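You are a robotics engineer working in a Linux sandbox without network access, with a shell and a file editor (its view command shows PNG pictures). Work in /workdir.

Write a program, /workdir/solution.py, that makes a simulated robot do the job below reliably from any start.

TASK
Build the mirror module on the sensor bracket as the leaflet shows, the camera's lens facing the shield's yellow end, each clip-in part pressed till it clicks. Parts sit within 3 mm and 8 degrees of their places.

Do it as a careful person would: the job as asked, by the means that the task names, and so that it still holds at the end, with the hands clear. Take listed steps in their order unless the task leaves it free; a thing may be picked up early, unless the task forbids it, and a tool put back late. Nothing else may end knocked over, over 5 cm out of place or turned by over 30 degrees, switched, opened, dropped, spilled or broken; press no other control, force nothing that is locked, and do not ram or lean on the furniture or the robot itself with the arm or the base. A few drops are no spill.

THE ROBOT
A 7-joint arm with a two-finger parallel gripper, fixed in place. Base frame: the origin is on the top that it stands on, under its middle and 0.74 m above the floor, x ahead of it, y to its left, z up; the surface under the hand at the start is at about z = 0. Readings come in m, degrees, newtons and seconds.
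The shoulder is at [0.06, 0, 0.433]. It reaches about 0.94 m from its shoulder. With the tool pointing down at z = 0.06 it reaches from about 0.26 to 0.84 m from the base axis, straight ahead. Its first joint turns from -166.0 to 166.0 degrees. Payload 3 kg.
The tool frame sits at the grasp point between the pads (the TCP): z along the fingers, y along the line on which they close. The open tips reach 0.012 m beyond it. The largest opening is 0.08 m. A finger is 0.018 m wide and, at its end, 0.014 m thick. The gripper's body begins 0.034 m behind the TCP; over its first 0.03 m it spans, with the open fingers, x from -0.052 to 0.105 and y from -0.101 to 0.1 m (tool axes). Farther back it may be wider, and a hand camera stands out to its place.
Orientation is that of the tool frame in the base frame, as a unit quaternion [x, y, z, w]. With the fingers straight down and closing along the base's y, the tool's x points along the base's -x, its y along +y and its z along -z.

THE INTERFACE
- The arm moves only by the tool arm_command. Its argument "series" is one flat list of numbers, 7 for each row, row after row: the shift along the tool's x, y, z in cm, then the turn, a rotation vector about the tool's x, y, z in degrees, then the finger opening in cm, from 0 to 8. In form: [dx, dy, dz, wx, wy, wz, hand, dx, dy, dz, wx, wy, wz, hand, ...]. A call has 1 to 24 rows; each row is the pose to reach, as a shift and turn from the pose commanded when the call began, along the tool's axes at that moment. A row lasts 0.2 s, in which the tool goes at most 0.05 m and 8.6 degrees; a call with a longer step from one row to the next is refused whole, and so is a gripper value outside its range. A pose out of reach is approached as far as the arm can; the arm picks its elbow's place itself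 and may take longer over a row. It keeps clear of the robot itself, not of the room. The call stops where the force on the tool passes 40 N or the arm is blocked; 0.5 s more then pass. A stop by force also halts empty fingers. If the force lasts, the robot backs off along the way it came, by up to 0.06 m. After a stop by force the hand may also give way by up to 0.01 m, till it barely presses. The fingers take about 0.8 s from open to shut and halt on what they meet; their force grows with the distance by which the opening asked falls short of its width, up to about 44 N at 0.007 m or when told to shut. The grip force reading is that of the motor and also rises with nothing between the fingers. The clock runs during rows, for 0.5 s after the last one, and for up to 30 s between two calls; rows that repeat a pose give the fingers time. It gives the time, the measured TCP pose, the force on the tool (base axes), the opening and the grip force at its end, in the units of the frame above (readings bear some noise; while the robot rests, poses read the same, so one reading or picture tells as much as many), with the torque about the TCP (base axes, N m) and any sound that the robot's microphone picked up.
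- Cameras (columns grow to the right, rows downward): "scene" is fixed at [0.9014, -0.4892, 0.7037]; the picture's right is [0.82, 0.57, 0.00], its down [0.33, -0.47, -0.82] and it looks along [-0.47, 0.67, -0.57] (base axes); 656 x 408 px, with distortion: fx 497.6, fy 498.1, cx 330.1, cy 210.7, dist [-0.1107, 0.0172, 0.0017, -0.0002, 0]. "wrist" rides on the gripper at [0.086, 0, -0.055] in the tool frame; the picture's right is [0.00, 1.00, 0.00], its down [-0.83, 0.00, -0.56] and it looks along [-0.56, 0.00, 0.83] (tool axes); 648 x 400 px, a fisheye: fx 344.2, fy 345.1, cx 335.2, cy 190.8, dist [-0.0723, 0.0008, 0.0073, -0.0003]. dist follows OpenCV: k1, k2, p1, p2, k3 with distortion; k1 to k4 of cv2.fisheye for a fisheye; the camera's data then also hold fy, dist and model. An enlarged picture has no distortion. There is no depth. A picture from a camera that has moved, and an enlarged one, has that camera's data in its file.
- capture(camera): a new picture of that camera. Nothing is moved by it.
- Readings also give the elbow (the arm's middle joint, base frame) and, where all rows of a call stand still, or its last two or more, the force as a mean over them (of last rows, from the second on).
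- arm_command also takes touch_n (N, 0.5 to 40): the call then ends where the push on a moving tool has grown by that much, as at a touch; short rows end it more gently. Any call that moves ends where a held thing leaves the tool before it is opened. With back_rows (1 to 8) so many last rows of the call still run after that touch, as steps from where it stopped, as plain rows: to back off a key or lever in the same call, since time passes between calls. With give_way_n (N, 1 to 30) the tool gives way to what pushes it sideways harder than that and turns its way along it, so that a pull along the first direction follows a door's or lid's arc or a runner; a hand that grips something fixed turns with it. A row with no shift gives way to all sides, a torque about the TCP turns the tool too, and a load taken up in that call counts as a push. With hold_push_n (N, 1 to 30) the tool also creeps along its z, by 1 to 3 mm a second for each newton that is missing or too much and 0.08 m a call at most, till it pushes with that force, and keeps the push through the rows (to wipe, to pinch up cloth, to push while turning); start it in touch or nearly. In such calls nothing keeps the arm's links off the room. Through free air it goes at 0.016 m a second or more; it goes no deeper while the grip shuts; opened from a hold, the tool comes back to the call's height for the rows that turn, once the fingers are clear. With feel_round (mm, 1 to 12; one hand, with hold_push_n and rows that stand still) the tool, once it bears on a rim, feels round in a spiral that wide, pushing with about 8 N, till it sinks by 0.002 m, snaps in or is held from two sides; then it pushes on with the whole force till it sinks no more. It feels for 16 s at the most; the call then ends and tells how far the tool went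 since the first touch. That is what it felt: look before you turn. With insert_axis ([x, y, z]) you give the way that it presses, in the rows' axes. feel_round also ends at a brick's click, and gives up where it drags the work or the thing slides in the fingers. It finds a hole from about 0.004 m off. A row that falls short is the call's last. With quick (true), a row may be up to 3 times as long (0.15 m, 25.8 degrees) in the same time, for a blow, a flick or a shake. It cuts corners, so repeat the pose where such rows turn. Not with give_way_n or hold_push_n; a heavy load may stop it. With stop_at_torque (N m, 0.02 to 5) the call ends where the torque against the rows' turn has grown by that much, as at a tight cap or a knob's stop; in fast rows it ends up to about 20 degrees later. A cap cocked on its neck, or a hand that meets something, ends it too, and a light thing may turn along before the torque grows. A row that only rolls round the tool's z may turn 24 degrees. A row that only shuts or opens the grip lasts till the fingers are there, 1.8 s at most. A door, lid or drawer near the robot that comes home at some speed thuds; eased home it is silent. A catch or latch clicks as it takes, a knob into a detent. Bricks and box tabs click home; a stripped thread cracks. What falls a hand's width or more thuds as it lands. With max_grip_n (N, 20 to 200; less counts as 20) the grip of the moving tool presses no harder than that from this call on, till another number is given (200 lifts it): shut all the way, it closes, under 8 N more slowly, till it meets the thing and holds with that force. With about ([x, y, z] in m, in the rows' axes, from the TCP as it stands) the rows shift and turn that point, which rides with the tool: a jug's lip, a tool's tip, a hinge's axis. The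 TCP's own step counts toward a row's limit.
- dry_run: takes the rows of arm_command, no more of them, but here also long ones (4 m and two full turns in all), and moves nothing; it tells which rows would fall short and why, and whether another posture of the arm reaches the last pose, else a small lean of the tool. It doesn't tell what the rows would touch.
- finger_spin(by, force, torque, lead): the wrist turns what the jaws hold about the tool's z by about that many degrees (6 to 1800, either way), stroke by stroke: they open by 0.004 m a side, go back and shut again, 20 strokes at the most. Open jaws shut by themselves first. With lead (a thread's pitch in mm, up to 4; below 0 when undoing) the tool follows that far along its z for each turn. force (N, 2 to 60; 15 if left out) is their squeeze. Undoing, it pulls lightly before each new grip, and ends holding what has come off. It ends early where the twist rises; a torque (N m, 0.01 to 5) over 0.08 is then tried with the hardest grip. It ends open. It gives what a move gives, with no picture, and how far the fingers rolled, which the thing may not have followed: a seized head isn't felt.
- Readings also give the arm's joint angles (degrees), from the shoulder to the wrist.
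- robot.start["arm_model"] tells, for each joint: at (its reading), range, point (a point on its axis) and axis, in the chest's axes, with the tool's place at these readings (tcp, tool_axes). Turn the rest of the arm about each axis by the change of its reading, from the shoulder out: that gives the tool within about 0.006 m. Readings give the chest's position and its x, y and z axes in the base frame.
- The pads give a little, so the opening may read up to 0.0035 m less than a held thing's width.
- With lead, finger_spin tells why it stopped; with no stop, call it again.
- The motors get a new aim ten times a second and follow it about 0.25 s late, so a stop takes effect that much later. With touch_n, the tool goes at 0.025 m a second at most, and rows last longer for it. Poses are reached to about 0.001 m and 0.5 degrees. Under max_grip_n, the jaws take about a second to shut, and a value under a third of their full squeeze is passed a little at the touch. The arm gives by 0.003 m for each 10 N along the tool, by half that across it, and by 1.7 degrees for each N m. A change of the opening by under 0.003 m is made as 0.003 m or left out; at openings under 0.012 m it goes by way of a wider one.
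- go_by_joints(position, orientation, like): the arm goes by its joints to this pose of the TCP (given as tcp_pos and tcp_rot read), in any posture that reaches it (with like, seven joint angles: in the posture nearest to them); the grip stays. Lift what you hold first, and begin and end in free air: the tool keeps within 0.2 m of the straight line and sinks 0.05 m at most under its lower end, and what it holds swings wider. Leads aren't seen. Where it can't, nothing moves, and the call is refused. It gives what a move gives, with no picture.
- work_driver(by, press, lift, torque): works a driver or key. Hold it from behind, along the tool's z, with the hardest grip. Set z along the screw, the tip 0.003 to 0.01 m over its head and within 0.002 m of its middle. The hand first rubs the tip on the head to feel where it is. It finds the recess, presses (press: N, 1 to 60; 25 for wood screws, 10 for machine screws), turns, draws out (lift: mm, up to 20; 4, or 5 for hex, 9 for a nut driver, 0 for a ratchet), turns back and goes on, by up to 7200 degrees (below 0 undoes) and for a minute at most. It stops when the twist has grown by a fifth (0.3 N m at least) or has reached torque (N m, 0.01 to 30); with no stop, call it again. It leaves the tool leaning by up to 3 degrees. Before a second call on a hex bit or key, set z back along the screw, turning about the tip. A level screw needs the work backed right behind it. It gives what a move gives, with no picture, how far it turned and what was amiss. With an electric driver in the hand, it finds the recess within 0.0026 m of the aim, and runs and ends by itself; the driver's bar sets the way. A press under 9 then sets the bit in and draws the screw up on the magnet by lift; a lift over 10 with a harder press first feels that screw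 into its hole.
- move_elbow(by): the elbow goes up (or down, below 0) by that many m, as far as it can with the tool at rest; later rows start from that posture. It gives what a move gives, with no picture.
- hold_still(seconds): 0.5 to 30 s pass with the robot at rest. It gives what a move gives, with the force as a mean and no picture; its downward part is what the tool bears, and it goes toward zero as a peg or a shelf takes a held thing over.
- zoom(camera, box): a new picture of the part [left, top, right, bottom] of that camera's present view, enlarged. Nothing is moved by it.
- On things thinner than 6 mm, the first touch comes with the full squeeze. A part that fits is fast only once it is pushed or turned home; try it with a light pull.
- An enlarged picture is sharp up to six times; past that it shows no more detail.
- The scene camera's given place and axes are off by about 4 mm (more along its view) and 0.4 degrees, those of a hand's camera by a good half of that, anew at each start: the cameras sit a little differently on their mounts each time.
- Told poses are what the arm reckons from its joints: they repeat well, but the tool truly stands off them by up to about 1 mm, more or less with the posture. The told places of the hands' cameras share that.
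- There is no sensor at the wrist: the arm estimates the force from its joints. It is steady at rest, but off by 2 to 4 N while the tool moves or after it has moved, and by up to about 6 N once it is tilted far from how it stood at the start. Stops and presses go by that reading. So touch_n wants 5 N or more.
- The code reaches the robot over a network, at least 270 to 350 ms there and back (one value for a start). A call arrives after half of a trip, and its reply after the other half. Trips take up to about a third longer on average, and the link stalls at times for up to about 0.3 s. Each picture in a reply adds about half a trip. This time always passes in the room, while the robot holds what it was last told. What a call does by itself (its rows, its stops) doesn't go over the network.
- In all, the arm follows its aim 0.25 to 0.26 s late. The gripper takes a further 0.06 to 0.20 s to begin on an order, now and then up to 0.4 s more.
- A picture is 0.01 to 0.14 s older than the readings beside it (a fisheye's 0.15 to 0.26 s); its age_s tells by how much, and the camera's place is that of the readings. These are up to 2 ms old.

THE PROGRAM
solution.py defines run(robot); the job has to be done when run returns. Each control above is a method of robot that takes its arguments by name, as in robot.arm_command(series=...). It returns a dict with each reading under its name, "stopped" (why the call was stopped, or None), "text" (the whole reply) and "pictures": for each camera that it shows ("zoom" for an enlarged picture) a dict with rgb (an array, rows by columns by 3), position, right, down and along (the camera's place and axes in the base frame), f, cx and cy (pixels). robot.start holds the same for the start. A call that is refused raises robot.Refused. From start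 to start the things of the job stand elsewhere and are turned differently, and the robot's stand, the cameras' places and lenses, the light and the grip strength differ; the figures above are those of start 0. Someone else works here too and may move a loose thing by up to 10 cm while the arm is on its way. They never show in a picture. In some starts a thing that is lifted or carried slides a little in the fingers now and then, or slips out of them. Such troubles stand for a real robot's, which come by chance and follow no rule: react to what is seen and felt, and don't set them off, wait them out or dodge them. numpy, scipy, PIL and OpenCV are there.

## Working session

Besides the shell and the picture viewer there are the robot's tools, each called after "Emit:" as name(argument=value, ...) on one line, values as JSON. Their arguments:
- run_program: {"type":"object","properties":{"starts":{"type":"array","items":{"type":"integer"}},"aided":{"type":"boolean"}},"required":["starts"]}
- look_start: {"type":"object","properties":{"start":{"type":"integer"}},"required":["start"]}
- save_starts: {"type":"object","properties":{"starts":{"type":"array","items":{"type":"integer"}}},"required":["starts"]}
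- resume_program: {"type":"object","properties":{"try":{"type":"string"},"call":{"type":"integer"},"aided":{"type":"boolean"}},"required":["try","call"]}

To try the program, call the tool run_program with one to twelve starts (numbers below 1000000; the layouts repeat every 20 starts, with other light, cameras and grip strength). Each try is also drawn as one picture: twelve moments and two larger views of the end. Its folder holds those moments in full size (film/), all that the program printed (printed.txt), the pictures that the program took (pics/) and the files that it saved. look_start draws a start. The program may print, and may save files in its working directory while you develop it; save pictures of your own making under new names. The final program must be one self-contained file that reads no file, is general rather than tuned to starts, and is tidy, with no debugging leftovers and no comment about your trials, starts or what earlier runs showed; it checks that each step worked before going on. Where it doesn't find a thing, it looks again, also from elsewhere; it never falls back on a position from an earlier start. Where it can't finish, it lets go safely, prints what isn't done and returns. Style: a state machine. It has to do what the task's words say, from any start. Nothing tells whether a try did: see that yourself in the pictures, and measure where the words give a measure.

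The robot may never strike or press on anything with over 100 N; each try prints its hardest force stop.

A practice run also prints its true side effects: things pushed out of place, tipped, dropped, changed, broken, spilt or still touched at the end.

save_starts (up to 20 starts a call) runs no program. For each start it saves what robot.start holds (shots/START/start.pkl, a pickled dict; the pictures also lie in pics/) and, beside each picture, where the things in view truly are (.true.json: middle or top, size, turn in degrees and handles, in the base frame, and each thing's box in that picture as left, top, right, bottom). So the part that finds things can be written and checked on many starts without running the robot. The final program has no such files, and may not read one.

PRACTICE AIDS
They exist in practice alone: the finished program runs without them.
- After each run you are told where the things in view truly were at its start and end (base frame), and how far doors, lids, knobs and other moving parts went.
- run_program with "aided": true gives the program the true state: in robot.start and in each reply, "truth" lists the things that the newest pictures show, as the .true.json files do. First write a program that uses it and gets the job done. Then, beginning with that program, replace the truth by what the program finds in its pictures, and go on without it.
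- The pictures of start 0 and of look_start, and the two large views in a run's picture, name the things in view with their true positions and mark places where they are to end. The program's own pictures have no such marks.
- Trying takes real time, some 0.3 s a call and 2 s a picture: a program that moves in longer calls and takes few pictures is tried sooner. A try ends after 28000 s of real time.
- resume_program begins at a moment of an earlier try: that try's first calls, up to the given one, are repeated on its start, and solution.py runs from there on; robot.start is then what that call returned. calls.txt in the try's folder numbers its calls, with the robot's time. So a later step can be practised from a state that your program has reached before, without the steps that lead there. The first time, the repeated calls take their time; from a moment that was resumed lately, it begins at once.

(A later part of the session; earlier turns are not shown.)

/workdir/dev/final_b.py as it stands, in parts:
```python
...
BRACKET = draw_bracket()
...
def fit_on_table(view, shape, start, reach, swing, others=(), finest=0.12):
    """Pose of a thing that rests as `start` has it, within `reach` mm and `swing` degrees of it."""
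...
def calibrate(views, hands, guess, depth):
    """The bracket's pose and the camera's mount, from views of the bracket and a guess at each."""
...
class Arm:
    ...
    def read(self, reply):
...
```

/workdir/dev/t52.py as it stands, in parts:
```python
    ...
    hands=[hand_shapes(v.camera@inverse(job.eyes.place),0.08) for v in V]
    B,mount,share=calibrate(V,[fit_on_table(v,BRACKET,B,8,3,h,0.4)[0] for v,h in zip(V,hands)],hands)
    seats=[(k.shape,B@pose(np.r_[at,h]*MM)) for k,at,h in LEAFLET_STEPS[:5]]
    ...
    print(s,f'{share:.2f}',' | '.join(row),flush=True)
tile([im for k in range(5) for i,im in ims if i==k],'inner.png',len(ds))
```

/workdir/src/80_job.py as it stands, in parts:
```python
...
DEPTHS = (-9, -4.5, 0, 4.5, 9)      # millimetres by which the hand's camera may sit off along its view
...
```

```bash
cd /workdir && ls && cat dev/lib.py
```

```text
__pycache__
dev
mont.py
pics
runs
shots
solution.py
src
start0
import glob, json, os, sys, pickle
for _f in sorted(glob.glob('/workdir/src/*.py')):
    exec(compile(open(_f).read(),_f,'exec'),globals())
np.set_printoptions(precision=3,suppress=True,linewidth=170)
def rundir(n): return glob.glob(f"/workdir/runs/{n:03d}_*" if isinstance(n,int) else "/workdir/runs/%03d_start%s"%(int(n.split(".")[0]),n.split(".")[1]))[0]
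def load(f,mount=None):
    j=json.load(open(f[:-3]+'json')); j['rgb']=cv2.imread(f)[...,::-1]; t=os.path.dirname(f)+'/../told.pk'
    if os.path.exists(t): j['position']=pickle.load(open(t,'rb')).get(tuple(np.round([*j['position'],*j['along']],4)),j['position'])
    v=View(j,mount); v.name=os.path.basename(f)[:-4]; return v
def views(n,kind='zoom',mount=None): return [load(f,mount) for f in sorted(glob.glob(f'{rundir(n)}/pics/*{kind}.png'))]
def draw(sights,values,scale=1,img=None,col=(0,0,255)):
    v=sights[0].view
    im=cv2.resize(v.rgb[...,::-1],None,fx=scale,fy=scale,interpolation=cv2.INTER_CUBIC) if img is None else img
    for s in sights:
        uv=s.pixels(values,s.in_sight(values,5000))
        for u,w in (uv+0.5)*scale-0.5: cv2.circle(im,(int(u*16),int(w*16)),12,col,-1,cv2.LINE_AA,4)
    return im
def tile(ims,out,cols=2,scale=1):
    H=max(i.shape[0] for i in ims);W=max(i.shape[1] for i in ims)
    ims=[np.pad(i,((0,H-i.shape[0]),(0,W-i.shape[1]),(0,0))) for i in ims]
    while len(ims)%cols: ims.append(ims[0]*0)
    o=np.vstack([np.hstack(ims[i:i+cols]) for i in range(0,len(ims),cols)])
    cv2.imwrite('/workdir/pics/'+out,cv2.resize(o,None,fx=scale,fy=scale,interpolation=cv2.INTER_AREA))
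def ortho(v,frame,z,x0,x1,y0,y1,res=0.25,grid=10):
    xs=np.arange(x0,x1,res);ys=np.arange(y1,y0,-res);X,Y=np.meshgrid(xs,ys)
    uv=v.project(apply(frame,np.c_[X.ravel(),Y.ravel(),np.full(X.size,z)]*MM)).reshape(*X.shape,2)
    im=cv2.remap(v.rgb[...,::-1].copy(),uv.astype(np.float32),None,cv2.INTER_LINEAR)
    if grid:
        for x in np.arange(np.ceil(x0/grid)*grid,x1,grid):
            cv2.putText(im,f'{x:.0f}',(int((x-x0)/res)-6,10),0,0.33,(0,0,255),1)
            for y in np.arange(np.ceil(y0/grid)*grid,y1,grid): cv2.circle(im,(int(round((x-x0)/res)),int(round((y1-y)/res))),1,(0,0,255),-1)
        for y in np.arange(np.ceil(y0/grid)*grid,y1,grid): cv2.putText(im,f'{y:.0f}',(0,int((y1-y)/res)+3),0,0.33,(0,0,255),1)
    return im
class DimSight(Sight):
    """values = [... , dims deltas]; basis: d corners / d dim"""
    def __init__(s,view,shape,place,basis,n0,**k):
        super().__init__(view,shape,place,**k); s.basis=basis; s.n0=n0
    def pixels(s,values,index):
        c=s.shape.corners+np.tensordot(values[s.n0:s.n0+len(s.basis)],s.basis,1) if len(s.basis) else s.shape.corners
        e=s.shape.ends[index];f=s.shape.share[index]
        return s.view.pixels(apply(s.place(values),c[e[:,0]]*(1-f)+c[e[:,1]]*f))
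def dimfit(build,dims,free,V,placer,vals,spread,widths,step=1.2,dspread=2,others=()):
    vals=np.array(vals,float);n0=len(vals)
    def corners(d):
        so,ma=build(d); return np.vstack([*so,*ma])*MM
    for w in widths:
        sh=Shape(*build(dims),step=step)
        basis=np.array([(corners({**dims,k:dims[k]+0.01})-corners(dims))/0.01 for k in free])
        S=[DimSight(v,sh,placer(v,i),basis,n0,others=others) for i,v in enumerate(V)]
        x,share=settle(S,np.r_[vals,np.zeros(len(free))],np.r_[spread,np.full(len(free),dspread)],(w,))
        vals=x[:n0]
        for k,d in zip(free,x[n0:]): dims[k]+=d
    sh=Shape(*build(dims),step=step)
    print('share %.2f'%share,vals[:12],{k:round(float(dims[k]),2) for k in free})
    return vals,[Sight(v,sh,placer(v,i),others=others) for i,v in enumerate(V)]
def offline(n,k):
    """Job restored from snapshot k of run n, without a robot"""
    src=open('/workdir/dev/log.py').read(); exec(src[src.index('def _restore'):src.index('RESUME = None')],globals())
    d=pickle.load(open(rundir(n)+'/snaps.pk','rb'))
    class R: start={**d['start'],'pictures':{'wrist':{**d['lens'],'rgb':np.zeros((400,648,3),np.uint8)}}}
    job=Job(R); s=d['snaps'][k]; _restore(job,s); job.arm.joints=s['joints']; job.arm.tool=job.arm.model.forward(s['joints'][None])[0][0]; job.say=print
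    return job,s
def pic_at(n,t,kind='zoom'):
    """file of the zoom whose time is nearest t"""
    fs=sorted(glob.glob(rundir(n)+'/pics/*zoom.png'),key=lambda f:int(os.path.basename(f).split('_')[0])); ts=[float(l.split()[1]) for l in open(rundir(n)+'/calls.txt') if l.split()[-1]=='zoom']
    return fs[int(np.argmin(np.abs(np.array(ts[-len(fs):])-t)))]
```

```bash
cd /workdir && grep -n "def calibrate" -A32 solution.py && grep -n "DEPTHS" -B6 -A6 solution.py | sed -n 1,80p
```

```text
780:def calibrate(views, hands, guess, depth):
781-    """The bracket's pose and the camera's mount, from views of the bracket and a guess at each."""
782-    rough = [fit_bracket(view, guess, depth, 8, 3, hand)[0] for view, hand in zip(views, hands)]
783-    bracket = rough[0]
784-
785-    def placer(view, k):
786-        return lambda v: inverse(view.told @ nudge(v[3:9])) @ slid(bracket, v[:3] + v[9 + 3 * k:12 + 3 * k])
787-
788-    sights = [Sight(view, BRACKET, placer(view, k), hand) for k, (view, hand) in enumerate(zip(views, hands))]
789-    own = [[*(where - bracket)[:2, 3] / MM, wrap(yaw_of(where) - yaw_of(bracket))] for where in rough]
790-    spread = [20, 20, 5, 3, 3, 3, 0.4, 0.4, 0.4] + [0.2, 0.2, 0.04] * len(views)
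791-    start = np.r_[np.zeros(5), depth, np.zeros(3), np.ravel(own)]
792-    values, share = settle(sights, start, spread, (1.2, 0.8, 0.4, 0.2, 0.12))
793-    return slid(bracket, values[:3]), nudge(values[3:9]), share
794-
795-
796-# -------------------------------------------------------------------------------- reading the bench
797-
798-CELL = 2 * MM
799-BENCH_LOW, BENCH_CELLS = np.array([-0.8, -0.4, 0.0]), (800, 410)          # in the bracket's frame
800-STREWN = np.zeros(BENCH_CELLS, bool)                                      # where parts may lie
801-STREWN[60:-60, 22:-30] = True
802-PLATE, PLATE_AT = np.array([346, 343]), np.array([-27, 41.5, 0])          # of the robot's stand, in the base frame
803-CARTON_HEIGHT = 0.13                                                      # allowed for a carton till it is measured
804-
805-
806-def ramp(values, zero, one):
807-    return np.clip((values - zero) / (one - zero), 0, 1).astype(np.float32)
808-
809-
810-def tones_of(rgb, table):
811-    """How far each pixel shows each tone, judged against the table's colour."""
812-    logs = np.log(rgb + 6.0) - np.log(table + 6.0)
1877-
1878-
1879-# -------------------------------------------------------------------------------- the state machine
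1880-
1881-TOUCH, PRESS = 8, 31        # newtons that count as a touch, and those of the hardest press
1882-LOOKS = 14                  # pictures in one round of a search
1883:DEPTHS = (-9, -4.5, 0, 4.5, 9)      # millimetres by which the hand's camera may sit off along its view
1884-
1885-Lead = namedtuple("Lead", "rank part middle radius")
1886-
1887-
1888-class Stuck(Exception):
1889-    """The job can't be taken further."""
--
2006-        guess, share = self.bracket_in(scene, bracket_guesses(scene))
2007-        places = [about_z(bearing) @ pose((0.5, 0, 0)) for bearing in (0, 50, -50, 100, -100)]
2008-        for place in [guess] * (share > 0.35) + places:
2009-            if not self.face(place[:3, 3], 0.5):
2010-                continue
2011-            wide = self.eyes.wide()
2012:            where, share = self.bracket_in(wide, bracket_guesses(wide), DEPTHS)
2013-            if share > 0.42:
2014-                self.room.bracket = where
2015-                return lambda: self.find_leaflet([scene, wide])
2016-        raise Stuck("the bracket was not found")
2017-
2018-    def find_leaflet(self, views):
--
2028-        """Views from three sides give the bracket's true pose and how the camera sits on the hand."""
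2029-        tries, guess = self.count("measure the bracket", 4), self.room.bracket
2030-        views = self.views_round(guess[:3, 3], apply(guess, BRACKET.hull), 40 * tries)
2031-        seen = [(view, self.eyes.hand()) for view in views]
2032-        if len(seen) < 2:
2033-            return self.measure_bracket
2034:        bracket, mount, share = max((calibrate(*zip(*seen), guess, depth) for depth in DEPTHS), key=lambda fit: fit[2])
2035-        if share < (0.57 if tries < 3 else SURE):
2036-            return self.measure_bracket
2037-        self.room.bracket, self.eyes.mount, self.room.bench = bracket, mount, Bench(bracket)
2038-        return self.survey
2039-
2040-    def survey(self):
```

```bash
cd /workdir && ls runs/046_start156 && cat runs/046_start156/printed.txt && sed -n 105,150p runs/046_start156/calls.txt
```

```text
calls.txt
film
film.png
pics
printed.txt
solution.py
The mirror module is built.
105 219.8 s zoom
106 223.1 s arm_command
107 227.5 s arm_command
108 229.2 s arm_command
109 230.8 s arm_command
110 232.3 s arm_command
111 235.0 s arm_command
112 236.4 s arm_command
113 239.8 s go_by_joints
114 241.3 s hold_still
115 241.6 s capture
116 243.8 s go_by_joints
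117 245.1 s hold_still
118 245.4 s zoom
119 248.2 s go_by_joints
120 250.7 s go_by_joints
121 252.0 s hold_still
122 252.4 s zoom
123 255.8 s go_by_joints
124 258.8 s go_by_joints
125 260.1 s hold_still
126 260.5 s zoom
127 265.0 s arm_command
128 268.1 s go_by_joints
129 271.3 s go_by_joints
130 272.6 s hold_still
131 272.9 s zoom
132 276.1 s arm_command
133 280.5 s arm_command
134 281.7 s arm_command
135 284.2 s arm_command
136 287.1 s go_by_joints
137 288.6 s arm_command
138 291.1 s arm_command
139 292.5 s arm_command
140 295.9 s go_by_joints
141 297.2 s hold_still
142 297.6 s capture
143 299.9 s go_by_joints
144 301.2 s hold_still
145 301.5 s zoom
146 304.5 s go_by_joints
147 307.1 s go_by_joints
148 308.5 s hold_still
149 308.8 s zoom
150 312.2 s go_by_joints
```

```bash
cd /workdir && python3 - <<'E'
s=open('dev/t52.py').read()
s=s.replace("B,mount,share=calibrate(V,[fit_on_table(v,BRACKET,B,8,3,h,0.4)[0] for v,h in zip(V,hands)],hands)","B,mount,share=max((calibrate(V,hands,B,z) for z in DEPTHS),key=lambda f:f[2])")
s=s.replace("'inner.png'","'inner%s.png'%sys.argv[1]")
open('dev/t52.py','w').write(s)
E
(OMP_NUM_THREADS=1 python3 dev/t52.py 45 > /tmp/i45.txt 2>&1 &
OMP_NUM_THREADS=1 python3 dev/t52.py 46 > /tmp/i46.txt 2>&1 ; wait); cat /tmp/i45.txt /tmp/i46.txt
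```

```text
143 0.61 0.69,0.80 0.4mm/0.1 | 0.76,0.50 1.1mm/0.8 | 0.55,0.77 0.1mm/0.5 | 0.78,0.75 1.0mm/0.1 | 0.72,0.82 0.4mm/0.4
144 0.73 0.74,0.82 0.4mm/0.2 | 0.68,0.60 1.1mm/1.9 | 0.77,0.94 0.7mm/0.1 | 0.86,0.83 1.0mm/0.1 | 0.84,0.87 0.6mm/0.5
145 0.63 0.67,0.79 0.3mm/0.2 | 0.77,0.67 1.0mm/0.4 | 0.49,0.83 1.3mm/0.2 | 0.78,0.77 0.6mm/0.2 | 0.72,0.80 0.5mm/0.5
146 0.76 0.70,0.83 0.3mm/0.1 | 0.84,0.60 0.4mm/0.3 | 0.76,0.90 0.1mm/0.1 | 0.77,0.72 0.5mm/1.2 | 0.77,0.84 0.5mm/0.4
147 0.76 0.77,0.81 0.4mm/0.2 | 0.83,0.59 0.3mm/0.4 | 0.75,0.94 0.6mm/0.3 | 0.86,0.86 0.6mm/0.1 | 0.85,0.89 0.6mm/0.4
148 0.74 0.73,0.83 0.4mm/0.3 | 0.82,0.73 1.0mm/0.6 | 0.72,0.91 0.7mm/0.0 | 0.83,0.83 1.0mm/0.2 | 0.82,0.85 0.5mm/0.5
149 0.76 0.75,0.83 0.3mm/0.2 | 0.83,0.60 0.4mm/0.1 | 0.78,0.93 0.2mm/0.2 | 0.84,0.83 1.0mm/0.2 | 0.80,0.91 0.6mm/0.2
150 0.75 0.60,0.86 0.3mm/0.2 | 0.82,0.57 0.3mm/0.8 | 0.75,0.92 0.7mm/0.3 | 0.85,0.84 1.0mm/0.1 | 0.83,0.85 0.6mm/0.5
151 0.73 0.75,0.81 0.3mm/0.2 | 0.79,0.73 1.1mm/0.6 | 0.72,0.92 0.6mm/0.1 | 0.85,0.85 0.5mm/0.2 | 0.82,0.84 0.6mm/0.5
152 0.74 0.75,0.83 0.4mm/0.1 | 0.74,0.56 1.5mm/1.7 | 0.75,0.95 0.6mm/0.2 | 0.86,0.86 0.6mm/0.2 | 0.85,0.88 0.7mm/0.4
153 0.70 0.72,0.85 0.5mm/0.1 | 0.80,0.59 0.4mm/0.4 | 0.63,0.93 0.4mm/0.1 | 0.74,0.67 0.4mm/0.7 | 0.75,0.87 0.4mm/0.5
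154 0.72 0.71,0.80 0.3mm/0.2 | 0.81,0.59 0.4mm/0.3 | 0.72,0.93 0.7mm/0.1 | 0.83,0.84 0.5mm/0.2 | 0.82,0.88 0.6mm/0.5
155 0.77 0.72,0.87 0.5mm/0.3 | 0.82,0.60 0.3mm/0.3 | 0.74,0.75 0.4mm/0.2 | 0.85,0.84 0.5mm/0.1 | 0.78,0.83 0.7mm/0.2
156 0.68 0.65,0.81 0.3mm/0.5 | 0.79,0.58 0.4mm/0.5 | 0.68,0.88 0.6mm/0.4 | 0.80,0.78 0.6mm/0.2 | 0.83,0.85 0.7mm/0.7
157 0.76 0.76,0.86 0.4mm/0.0 | 0.77,0.65 1.4mm/1.4 | 0.78,0.91 0.2mm/0.1 | 0.86,0.84 0.4mm/0.2 | 0.78,0.87 0.6mm/0.2
158 0.70 0.63,0.83 0.2mm/0.1 | 0.79,0.60 0.8mm/0.5 | 0.75,0.85 0.2mm/0.0 | 0.82,0.83 0.4mm/0.4 | 0.73,0.84 0.5mm/0.5
159 0.68 0.69,0.79 0.3mm/0.3 | 0.73,0.86 1.1mm/0.2 | 0.68,0.83 0.2mm/0.4 | 0.79,0.80 0.4mm/0.1 | 0.77,0.86 0.4mm/0.3
160 0.72 0.73,0.81 0.4mm/0.3 | 0.81,0.59 0.3mm/0.6 | 0.73,0.91 0.3mm/0.1 | 0.82,0.81 0.2mm/0.3 | 0.74,0.86 0.6mm/0.4
161 0.79 0.73,0.81 0.5mm/0.1 | 0.82,0.60 0.3mm/0.3 | 0.74,0.96 0.5mm/0.2 | 0.86,0.83 0.9mm/0.2 | 0.86,0.89 0.6mm/0.4
162 0.78 0.75,0.80 0.4mm/0.1 | 0.81,0.60 0.5mm/0.2 | 0.75,0.95 0.3mm/0.3 | 0.75,0.89 0.2mm/0.2 | 0.80,0.88 0.6mm/0.4
```

```bash
cd /workdir && sed -n 1888,2452p solution.py
```

```text
class Stuck(Exception):
    """The job can't be taken further."""


class Job:
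    """Each state is a method that does one step, checks it and gives the next state."""

    def __init__(self, robot):
        self.robot, self.arm = robot, Arm(robot)
        self.eyes = Eyes(robot, self.arm)
        self.parts = [Part(kind) for kind, _, _ in LEAFLET_STEPS]
        self.room = Room(self.parts)
        self.planner = Planner(self.arm.model, self.room)
        self.router = Router(self.planner)
        self.step, self.tries = 0, Counter()
        self.part = self.move = None
        self.in_hand = None         # pose of the held part in the tool's frame
        self.last_seen = None       # where a part was before it went missing
        self.looks, self.leads, self.followed = 0, [], []
        self.first_views = []
        self.trouble = None

    def run(self):
        state = self.find_bracket
        while state is not None:
            try:
                state = state()
            except Exception as trouble:
                state = None if state == self.withdraw else self.after(trouble)
        left = [kind.name for kind, _, _ in LEAFLET_STEPS[self.step:]]
        print(f"Not fitted: {', '.join(left)} ({self.trouble})." if left else "The mirror module is built.")

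    # .................................................................................. helpers

    def after(self, trouble):
        """The state that follows a fault: the step is begun anew a few times, then the job is given up."""
        self.tries["faults"] += 1
        if self.trouble is not None:
            return self.withdraw
        if isinstance(trouble, Stuck) or self.tries["faults"] > 4:
            self.trouble = trouble
            return self.give_up
        return self.find_bracket if self.room.bench is None else self.begin_anew

    def count(self, what, most):
        """Counts a try at something for the present step, and gives up after the last."""
        self.tries[self.step, what] += 1
        if self.tries[self.step, what] > most:
            raise Stuck(f"too many tries to {what}")
        return self.tries[self.step, what]

    def travel(self, goal):
        """Goes through free air to a posture.  Tells whether it got there."""
        load = None if self.in_hand is None else (self.part, self.in_hand)
        shun = []
        for _ in range(4):
            chain = self.router.route(self.arm.joints, goal, max(self.arm.width, self.arm.opening), load, shun)
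            if chain is None:
                return False
            try:
                for leg in zip(chain, chain[1:]):
                    if not self.arm.swing(leg[1]):
                        return False
                self.arm.settle()
                return True
            except self.robot.Refused:
                shun.append(leg)
        return False

    def face(self, target, distance, **options):
        """Brings the camera to face a point."""
        postures = self.router.viewpoints(target, distance, self.arm.joints, self.eyes.place, **options)
        return any(self.travel(posture) for posture in postures[:4])

    def views_round(self, middle, points, turned):
        """Pictures from up to three sides, enlarged if there are points that they are to take in."""
        bearing = np.degrees(np.arctan2(middle[1], middle[0])) + turned
        for side in (0, 120, 240):
            if self.face(middle, 0.3, headings=bearing + side + np.arange(-30, 31, 10), slant=25):
                yield self.eyes.wide() if points is None else self.eyes.close(points)

    def plan_of(self, view, but=None):
        return Plan(view, self.room.bracket, self.room.shapes(but) + self.eyes.hand())

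    def seat(self):
        _, at, height = LEAFLET_STEPS[self.step]
        return self.room.bracket @ pose(np.r_[at, height] * MM)

    def loose(self):
        return [part for part in self.parts if not part.seated]

    def missing(self):
        return [part for part in self.parts if part.where is None]

    def holds(self):
        return -4 * MM < self.arm.width - self.move.width < 1.5 * MM

    def is_home(self, where):
        """Whether the present part, seen in this pose, is fitted."""
        kind = self.part.kind
        if kind.clicks:
            return self.arm.clicks > 0 and kind.alike(where, self.seat(), 4 * MM, 8)
        return kind.alike(where, self.seat(), 2.5 * MM, 6)

    def grip(self):
        return self.move.grip(inverse(self.in_hand))

    # ........................................................................ getting to know the bench

    def bracket_in(self, view, guesses, depths=(0,)):
        fits = [fit_bracket(view, guess @ about_z(half), depth, 10, 5, self.eyes.hand())
                for guess in guesses for half in (0, 180) for depth in depths]
        return max(fits, key=lambda fit: fit[1], default=(None, 0))

    def find_bracket(self):
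        """The fixed camera tells roughly where the bracket is; the hand's camera makes sure."""
        self.arm.line(raised(self.arm.tool, max(0.33 - self.arm.tool[2, 3], 0)), 0.04)
        scene = self.eyes.scene()
        guess, share = self.bracket_in(scene, bracket_guesses(scene))
        places = [about_z(bearing) @ pose((0.5, 0, 0)) for bearing in (0, 50, -50, 100, -100)]
        for place in [guess] * (share > 0.35) + places:
            if not self.face(place[:3, 3], 0.5):
                continue
            wide = self.eyes.wide()
            where, share = self.bracket_in(wide, bracket_guesses(wide), DEPTHS)
            if share > 0.42:
                self.room.bracket = where
                return lambda: self.find_leaflet([scene, wide])
        raise Stuck("the bracket was not found")

    def find_leaflet(self, views):
        """The leaflet is the tallest thing in the arm's way."""
        where, score = fit_leaflet([self.plan_of(view) for view in views])
        if score < 0.55 and len(views) < 4:
            self.face(apply(self.room.bracket, [0.12 * (-1)**len(views), 0.12, 0]), 0.5)
            return lambda: self.find_leaflet([*views, self.eyes.wide()])
        self.room.leaflet, self.room.floor = where, CARTON_HEIGHT
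        return self.measure_bracket

    def measure_bracket(self):
        """Views from three sides give the bracket's true pose and how the camera sits on the hand."""
        tries, guess = self.count("measure the bracket", 4), self.room.bracket
        views = self.views_round(guess[:3, 3], apply(guess, BRACKET.hull), 40 * tries)
        seen = [(view, self.eyes.hand()) for view in views]
        if len(seen) < 2:
            return self.measure_bracket
        bracket, mount, share = max((calibrate(*zip(*seen), guess, depth) for depth in DEPTHS), key=lambda fit: fit[2])
        if share < (0.57 if tries < 3 else SURE):
            return self.measure_bracket
        self.room.bracket, self.eyes.mount, self.room.bench = bracket, mount, Bench(bracket)
        return self.survey

    def survey(self):
        """Looks at whatever of the bench isn't explained yet, till all parts and cartons are known."""
        self.leads = sorted((lead for lead in self.leads if lead.part.where is None), key=first)
        if self.leads:
            self.followed.append(self.leads.pop(0))
            return lambda: self.examine(*self.followed[-1][1:])
        bench = self.room.bench
        open_ = bench.unexplained(self.room.shapes(), self.arm.model.shoulder)
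        worth = cv2.GaussianBlur(open_.astype(np.float32), (0, 0), 7) * open_
        if not self.missing() and (self.last_seen is not None or worth.max() < 0.3 or self.looks >= LOOKS - 1):
            return self.choose
        self.looks += 1
        if not open_.any() or self.looks % LOOKS == 0:
            return self.widen_search
        if self.last_seen is not None:
            worth = np.sqrt(worth) * np.exp(-np.linalg.norm(bench.points - self.last_seen, axis=-1) / 0.1)
        target = bench.points[np.unravel_index(np.argmax(worth), worth.shape)]
        bench.looks += 0.5 * (np.linalg.norm(bench.points - target, axis=-1) < 0.05)
        if self.face(target, 0.42):
            self.take_stock(self.eyes.wide())
        return self.survey

    def widen_search(self):
        """Starts a new round in which the missing parts may lie in any way; after that, trusts no place."""
        self.looks = LOOKS * -(-self.looks // LOOKS)
        if self.looks > 3 * LOOKS:
            raise Stuck(f"the {self.missing()[0].kind.name} was not found")
        for part in self.parts:
            part.fallen |= part.where is None and self.looks != 2 * LOOKS
            if self.looks == 2 * LOOKS and not part.seated:
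                part.where = None
        self.followed = []
        self.room.bench.forget()
        return self.survey

    def take_stock(self, wide):
        """Enlarges each unknown patch of a picture to see whether it is a missing part."""
        if len(self.first_views) < 6:
            self.first_views.append(wide)
            self.room.leaflet = refit_leaflet(self.first_views, self.room.leaflet)
        plan, done = self.plan_of(wide), []
        for _ in range(12):
            kinds = {part.kind for part in self.missing() if not part.fallen}
            guesses = [(score, kind, where) for kind in kinds for score, where in plan.guesses(kind)
                       if all(np.linalg.norm(where[:3, 3] - at) > 0.04 for at in done)]
            if not guesses:
                break
            _, kind, where = max(guesses, key=lambda guess: guess[0] + 2 * guess[1].radius)
            done.append(where[:3, 3])
            round_it = level(circle(max(kind.radius + 0.02, 0.085), where[:2, 3], facets=8), 0.015)
            for part in self.recognise(self.plan_of(self.eyes.close(round_it))):
                plan.hide(part.kind.shape, part.where)
        for part in self.missing():
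            if part.fallen:
                self.note_leads(plan, part)
        self.room.bench.add(plan)
        self.room.bench.outline_cartons(self.room.shapes())

    def recognise(self, plan):
        """Gives a place to each missing part that a close picture shows, and a better one to a doubtful part."""
        while self.missing():
            doubtful = [part for part in self.loose() if not part.fallen and part.to_beat() < PLAIN]
            parts = {part.kind: part for part in sorted(doubtful, key=Part.to_beat, reverse=True)}.values()
            fits = [(*plan.best_fit(part.kind), part) for part in parts]
            fits = [fit for fit in fits if fit[0] > fit[2].to_beat()]
            if not fits:
                return
            share, where, part = max(fits, key=first)
            part.where, part.share = where, share
            plan.hide(part.kind.shape, where)
            yield part

    def note_leads(self, plan, part):
        """Places where a fallen part may be: new patches of its tone, and the bracket."""
        lost_at = self.room.bracket[:3, 3] if self.last_seen is None else self.last_seen
        leads = [Lead(0.3, part, self.room.bracket[:3, 3], 0.14)]
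        for outline, patch in plan.patches_like(part.kind, 0.2):
            centre, radius = cv2.minEnclosingCircle(plan.points(outline)[:, :2].astype(np.float32))
            rank = np.linalg.norm(centre - lost_at[:2]) + 0.25 * (not self.room.bench.was_bare(patch))
            if rank < 0.35 or self.room.bench.was_bare(patch) or self.looks > LOOKS:
                leads.append(Lead(rank, part, np.r_[centre, 0], np.clip(radius, 0.03, 0.14)))
        self.leads += [lead for lead in leads if not any(
            old.part is part and np.linalg.norm(old.middle - lead.middle) < 0.04 for old in self.followed)]

    def examine(self, part, middle, radius):
        """Looks from three sides for a part that may lie in any way within `radius` of a point."""
        kind, things = part.kind, self.room.shapes(but=part)
        round_it = level(circle(min(radius + kind.shape.size, 0.15), middle[:2], facets=12), max(middle[2], 0.02))
        traces = [Traces(view, things + self.eyes.hand(), kind.tone)
                  for view in self.views_round(middle, round_it, 40 * self.count("examine a part", 40))]
        _, share, where = hunt(traces, kind, middle, radius, things, part.where) if len(traces) > 1 else (0, 0, None)
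        if radius > 0.06 and share > HELD:
            return lambda: self.examine(part, apply(where, kind.shape.middle), 0.02)
        if share < SURE:
            return self.survey if part.where is None else self.search([part])
        if kind is SENSOR_LENS and where[2, 2] < 0:                 # its two faces are alike
            where = where @ pose(2 * kind.shape.middle) @ about_x(180)
        if part is self.part and self.is_home(where):
            return self.next_step
        for other in self.loose():
            if other.share < PLAIN and other.covers(apply(where, kind.shape.middle)):
                other.where = None
        at_rest = kind.at_rest(where)
        part.where, part.fallen, part.share = (where, True, share) if at_rest is None else (at_rest, False, share)
        return self.survey if self.missing() else self.choose

    def search(self, parts):
        """Forgets where these parts were and has the survey look for them."""
        self.last_seen = (self.arm.tool if parts[0].where is None else parts[0].where)[:3, 3] * [1, 1, 0]
        for part in parts:
            part.where = None
        self.looks, self.leads, self.followed = 0, [], []
        self.room.floor = CARTON_HEIGHT
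        self.room.bench.forget()
        return self.survey

    # ............................................................................ fetching a part

    def choose(self):
        """Plans the next move of the part that the leaflet asks for."""
        kind = LEAFLET_STEPS[self.step][0]
        self.count(f"fetch the {kind.name}", 20)
        self.room.floor = 1.5 * MM
        loose = sorted((part for part in self.loose() if part.kind is kind), key=lambda part: not part.fallen)
        for plan in (lambda part: self.planner.next_move(part, self.seat()), self.planner.drag_move):
            for self.part in loose[:1] if loose[0].fallen else loose:
                self.move = plan(self.part)
                if self.move is not None:
                    self.part.where = self.move.pick.where
                    return self.approach
        return self.look_around

    def look_around(self):
        """Takes a closer look at a part that the hand can't get at, and measures the cartons near it."""
        room, middle = self.room, self.part.where[:3, 3]
        turned = 40 * self.count(f"get at the {self.part.kind.name}", 4)
        room.floor = CARTON_HEIGHT
        near = [outline.mean(axis=0) for outline in room.bench.cartons_near(middle)]
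        plans = [self.plan_of(view) for view in self.views_round(np.mean([middle, *near], axis=0), None, turned)]
        for plan in plans:
            room.bench.add(plan)
        room.bench.outline_cartons(room.shapes())
        for outline in room.bench.cartons_near(middle) if len(plans) > 1 else ():
            shape, where, share = fit_carton(plans, outline)
            if share > PLAIN:
                room.cartons.append((shape, where))
        self.planner.refused.clear()
        return self.search([part for part in self.loose() if gap(part.where, self.part.where)[0] < 0.2])

    def approach(self):
        """Goes to the part and makes sure that it still lies where it was seen."""
        part, pick = self.part, self.move.pick
        self.arm.jaws(self.move.span + PLAY)
        if not self.travel(pick.joints):
            self.planner.refused.append(pick.tool)
            return self.choose
        missed = self.tries[self.step, "misses"]
        if not self.look_again(part, lenient=missed > 0):
            self.tries[self.step, "misses"] += 1
            if missed:
                self.planner.refused.append(pick.tool)
            return self.search([part])
        grip = self.move.grip(inverse(pick.where) @ pick.tool)
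        station = self.planner.station(part, part.where, grip, lifted=self.move.width > 0)
        if np.isinf(station.costs[0]) or not part.kind.alike(pick.where, part.where, 0.008, 6):
            return self.choose
        self.move = self.move._replace(pick=station.stop(grip, 0))
        return self.grasp if self.move.width else self.drag

    def look_again(self, part, lenient=False):
        """Measures a loose part from close by.  Tells whether it was there.  A part that a search has
        just found anew may be judged leniently."""
        kind, before = part.kind, part.where
        plan = self.plan_of(self.eyes.close(apply(before, kind.shape.grown(0.02))), but=part)
        spins = kind.round and abs(before[2, 2]) > 0.99
        middle = pose(apply(before, kind.shape.middle))
        angles = [0] if spins or part.fallen else [0, 90, 180, 270]
        starts = [middle @ about_z(angle) @ inverse(middle) @ before for angle in angles]
        fits = [fit_on_table(plan.view, kind.shape, start, reach, 0 if spins else reach, plan.things)
                for start, reach in [(before, 2), *itertools.product(starts, [6])]]
        if max(share for _, share in fits) < 0.7 and not part.fallen:
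            fits.append(plan.best_fit(kind)[::-1])
        fits = [fit_in_height(plan.view, kind.shape, *fit, plan.things) for fit in fits if fit[0] is not None]
        where, share = max(fits, key=lambda fit: fit[1] + 0.04 * (gap(fit[0], before)[1] < 45))
        if share < (HELD if part.fallen or lenient else SURE):
            return False
        where = min((where @ way_round for way_round in kind.turns), key=lambda twin: gap(twin, before)[1])
        part.where, part.share = pose(where[:3, 3], before[:3, :3]) if spins else where, share
        return True

    def drag(self):
        """Draws the part along the bench under the shut fingertips."""
        arm, part, pick, put = self.arm, self.part, self.move.pick, self.move.put
        shift = pose((put.where - pick.where)[:3, 3])
        if arm.line(pose(pick.way) @ pick.tool) and arm.line(pick.tool, touch_n=TOUCH):
            idle = arm.force
            arm.line(raised(pick.tool, -15 * MM), 0.002, touch_n=5)
            arm.bear(idle + 5 * UP)
            arm.line(shift @ arm.tool, 0.0015, **arm.pushing(6, -UP))
            part.where = shift @ part.where
        else:
            self.planner.refused.append(pick.tool)
        arm.line(raised(arm.tool, 8 * MM))
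        arm.line(pose(pick.way) @ arm.tool)
        return self.choose if self.look_again(part) else self.search([part])

    def grasp(self):
        """Takes the part and lifts it; the opening tells whether it is held."""
        part, pick, arm = self.part, self.move.pick, self.arm
        above = pose(pick.way) @ pick.tool
        if arm.line(above) and arm.line(pick.tool, touch_n=TOUCH):
            arm.jaws(0)
            if self.holds():
                self.in_hand, part.where = inverse(pick.tool) @ part.where, None
                arm.line(above)
                return self.carry
            arm.jaws(self.move.span + PLAY)
        elif arm.stopped is None:
            self.planner.refused.append(pick.tool)
        arm.line(above)
        if self.count("grasp", 12) % 2 == 0:
            self.planner.refused.append(pick.tool)
        near = [other for other in self.loose() if gap(other.where, part.where)[0] < 0.25]
        return self.search([part, *near])

    def carry(self):
        """Takes the part over its place; the opening tells whether it is still held."""
        arrived = self.holds() and self.travel(self.move.put.joints)
        if not self.holds():
            return self.lost
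        if not arrived:
            self.planner.refused.append(self.move.put.tool)
            return self.replan
        return self.line_up

    def replan(self):
        """Finds a place for the part as it now sits in the fingers."""
        tries = self.count("carry", 18)
        move = self.planner.next_move(self.part, self.seat(), self.grip()) if tries % 4 else None
        if move is None:
            return self.put_aside if tries % 8 else self.lower
        self.move = move
        return self.carry

    def put_aside(self):
        """Makes for the bench, to start afresh with this part."""
        stop = self.planner.anywhere(self.part, self.grip())
        if stop is None:
            return self.lower
        self.move, self.part.fallen = self.move._replace(put=stop), True
        return self.carry

    def lower(self):
        """Sets a part that can't be taken anywhere down where it is."""
        self.arm.line(raised(self.arm.tool, -self.arm.tool[2, 3]), touch_n=TOUCH)
        return self.lost

    def lost(self):
        """Clears the place where a part has left the fingers, and has it looked for."""
        self.in_hand, self.part.fallen = None, True
        self.arm.jaws(self.move.span + SEAT_PLAY)
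        self.arm.line(raised(self.arm.tool, max(CARTON_HEIGHT + 0.04 - self.arm.tool[2, 3], 0)))
        self.arm.jaws(0.08)
        return self.search([self.part])

    # ............................................................................ putting it in

    def line_up(self):
        """Holds the part just over its place and measures how it sits in the fingers."""
        arm, put, kind = self.arm, self.move.put, self.part.kind
        self.count("line up", 20)
        over = pose(unit(put.way) * (kind.depth * put.seat + 15 * MM)) @ put.where
        arm.line(over @ inverse(self.in_hand), touch_n=TOUCH)
        if not self.holds():
            return self.lost
        view = self.eyes.close(apply(arm.tool @ self.in_hand, kind.shape.grown(0.006)))
        in_hand, share = fit_held(view, kind.shape, arm.tool, self.in_hand, self.eyes.hand())
        if share > HELD:
            self.in_hand = in_hand
        if np.isinf(self.planner.station(self.part, raised(put.where, 0.5 * MM), self.grip(), put.seat).costs[0]):
            arm.line(pose(put.way) @ put.tool)
            return self.replan
        if not put.seat:
            return self.set_down
        view = self.eyes.close(apply(put.where, level(oblong(0.1, 0.1), 0)))
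        seat = self.seat_in(view, put.where, [(kind.shape, arm.tool @ self.in_hand)])
        return lambda: self.insert(seat)

    def seat_in(self, view, seat, others):
        """A seat's pose as this picture shows it."""
        built = [(BRACKET, self.room.bracket), *[(part.kind.shape, part.where) for part in self.parts if part.seated]]
        seen, share = fit_freely(view, built, seat, (0.6, 0.6, 0.6, 0.15, 0.15, 0.2), others + self.eyes.hand())
        return seen if share > 0.35 else seat

    def bear_down(self, home, hardest):
        """Lowers the tool towards a pose and presses ever harder, till the part is home or goes no
        further.  Tells whether the part has entered its seat."""
        arm, kind, idle = self.arm, self.part.kind, self.arm.force
        arm.line(home, 0.002, touch_n=6)
        for _ in range(14):
            push, height = (arm.force - idle)[2], (arm.tool - home)[2, 3]
            entered = height < kind.depth - MM
            if ((arm.clicks > 0 if kind.clicks else height < MM) or push > (hardest if entered else min(hardest, TOUCH))
                    or self.in_hand is not None and not self.holds()):
                break
            arm.bear(idle + min(max(push, 6) + 7, hardest + 2) * UP)
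        arm.bear(idle + 2 * UP)
        return entered or arm.clicks > 0

    def insert(self, seat):
        """Lowers the part into its seat and, if it is held near its middle, presses it home."""
        arm, kind = self.arm, self.part.kind
        home = seat @ inverse(self.in_hand)
        for height in (4, 1.5):
            arm.line(raised(home, kind.depth + height * MM), 0.004, touch_n=TOUCH)
        entered = self.bear_down(home, 4 if kind.askew(inverse(self.in_hand)) else PRESS)
        if not self.holds():
            return self.lost
        if entered:
            return self.let_go
        arm.line(raised(home, kind.depth + 10 * MM))
        return self.line_up if self.count("set the part in", 9) % 3 else self.put_aside

    def let_go(self):
        """Leaves the part in its seat."""
        self.arm.jaws(self.move.span + SEAT_PLAY)
        self.part.where, self.in_hand = self.move.put.where, None
        self.arm.line(raised(self.arm.tool, WAY))
        return self.check_seat

    def check_seat(self):
        """Sees whether the part is home, lies loose in its seat or is somewhere else."""
        part, kind, seat = self.part, self.part.kind, self.move.put.where
        view = self.eyes.close(np.vstack([apply(seat, kind.shape.hull), apply(seat, level(oblong(0.1, 0.1), 0))]))
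        seat, others = self.seat_in(view, seat, [(kind.shape, seat)]), self.room.shapes(part) + self.eyes.hand()
        heights = (0,) if self.arm.clicks > 0 else np.arange(0, kind.depth, 2.5 * MM)
        fits = [fit_freely(view, [(kind.shape, guess)], guess, (0.5, 0.5, 3, 2, 2, 1), others)
                for guess in (raised(seat, height) for height in heights)]
        where, share = max(fits, key=lambda fit: fit[1])
        if share > HELD and self.is_home(where):
            return self.next_step
        if share > HELD and kind.alike(where, seat, kind.depth, 6) and self.count("press the part home", 9) % 3:
            part.where = where
            return self.press_on
        part.fallen = True
        return lambda: self.examine(part, apply(seat, kind.shape.middle), 0.02)

    def press_on(self):
        """Presses a part that lies loose in its seat with the shut fingertips."""
        arm, part = self.arm, self.part
        stop = self.planner.press_stop(part)
        if stop is None:
            return self.check_seat
        above = pose(stop.way) @ stop.tool
        arm.jaws(0)
        if self.travel(stop.joints) and arm.line(above) and arm.line(stop.tool, touch_n=TOUCH):
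            self.bear_down(raised(stop.tool, (self.seat() - part.where)[2, 3] - HOVER), PRESS)
            arm.line(stop.tool)
            arm.line(above)
        else:
            self.planner.refused.append(stop.tool)
        return self.check_seat

    def next_step(self):
        """Counts the part as fitted."""
        self.part.where, self.part.seated, self.part.fallen = self.seat(), True, False
        self.part, self.step, self.arm.clicks = None, self.step + 1, 0
        if self.step == len(LEAFLET_STEPS):
            return self.withdraw
        return self.survey if self.missing() else self.choose

    def set_down(self):
        """Puts the part on the bench, to take it again with another grip."""
        arm, part, put = self.arm, self.part, self.move.put
        goal = put.where @ inverse(self.in_hand)
        arm.line(pose(unit(put.way) * 6 * MM) @ goal, touch_n=TOUCH)
        arm.line(raised(goal, -2 * MM), 0.002, touch_n=5)
        if not self.holds():
            return self.lost
        arm.jaws(self.move.span + PLAY)
        part.where, self.in_hand = put.where, None
        arm.line(pose(put.way) @ goal)
        if self.trouble:
            return self.withdraw
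        if part.fallen:
            return lambda: self.examine(part, apply(put.where, part.kind.shape.middle), 0.03)
        return self.choose

    def begin_anew(self):
        """Backs off from a step that broke off and trusts no loose part's place."""
        self.arm.line(raised(self.arm.tool, WAY))
        if self.in_hand is not None:
            return self.put_aside
        return self.search(self.loose())

    def give_up(self):
        """Puts down what the hand holds."""
        stop = None if self.in_hand is None else self.planner.anywhere(self.part, self.grip())
        if stop is None or not self.travel(stop.joints) or not self.holds():
            return self.withdraw
        self.move = self.move._replace(put=stop)
        return self.set_down

    def withdraw(self):
        """Leaves the hand open and clear of everything."""
        if self.in_hand is not None:
            self.lower()
            self.arm.jaws(self.move.span + PLAY)
        self.arm.line(raised(self.arm.tool, 0.08))


def run(robot):
    Job(robot).run()
```

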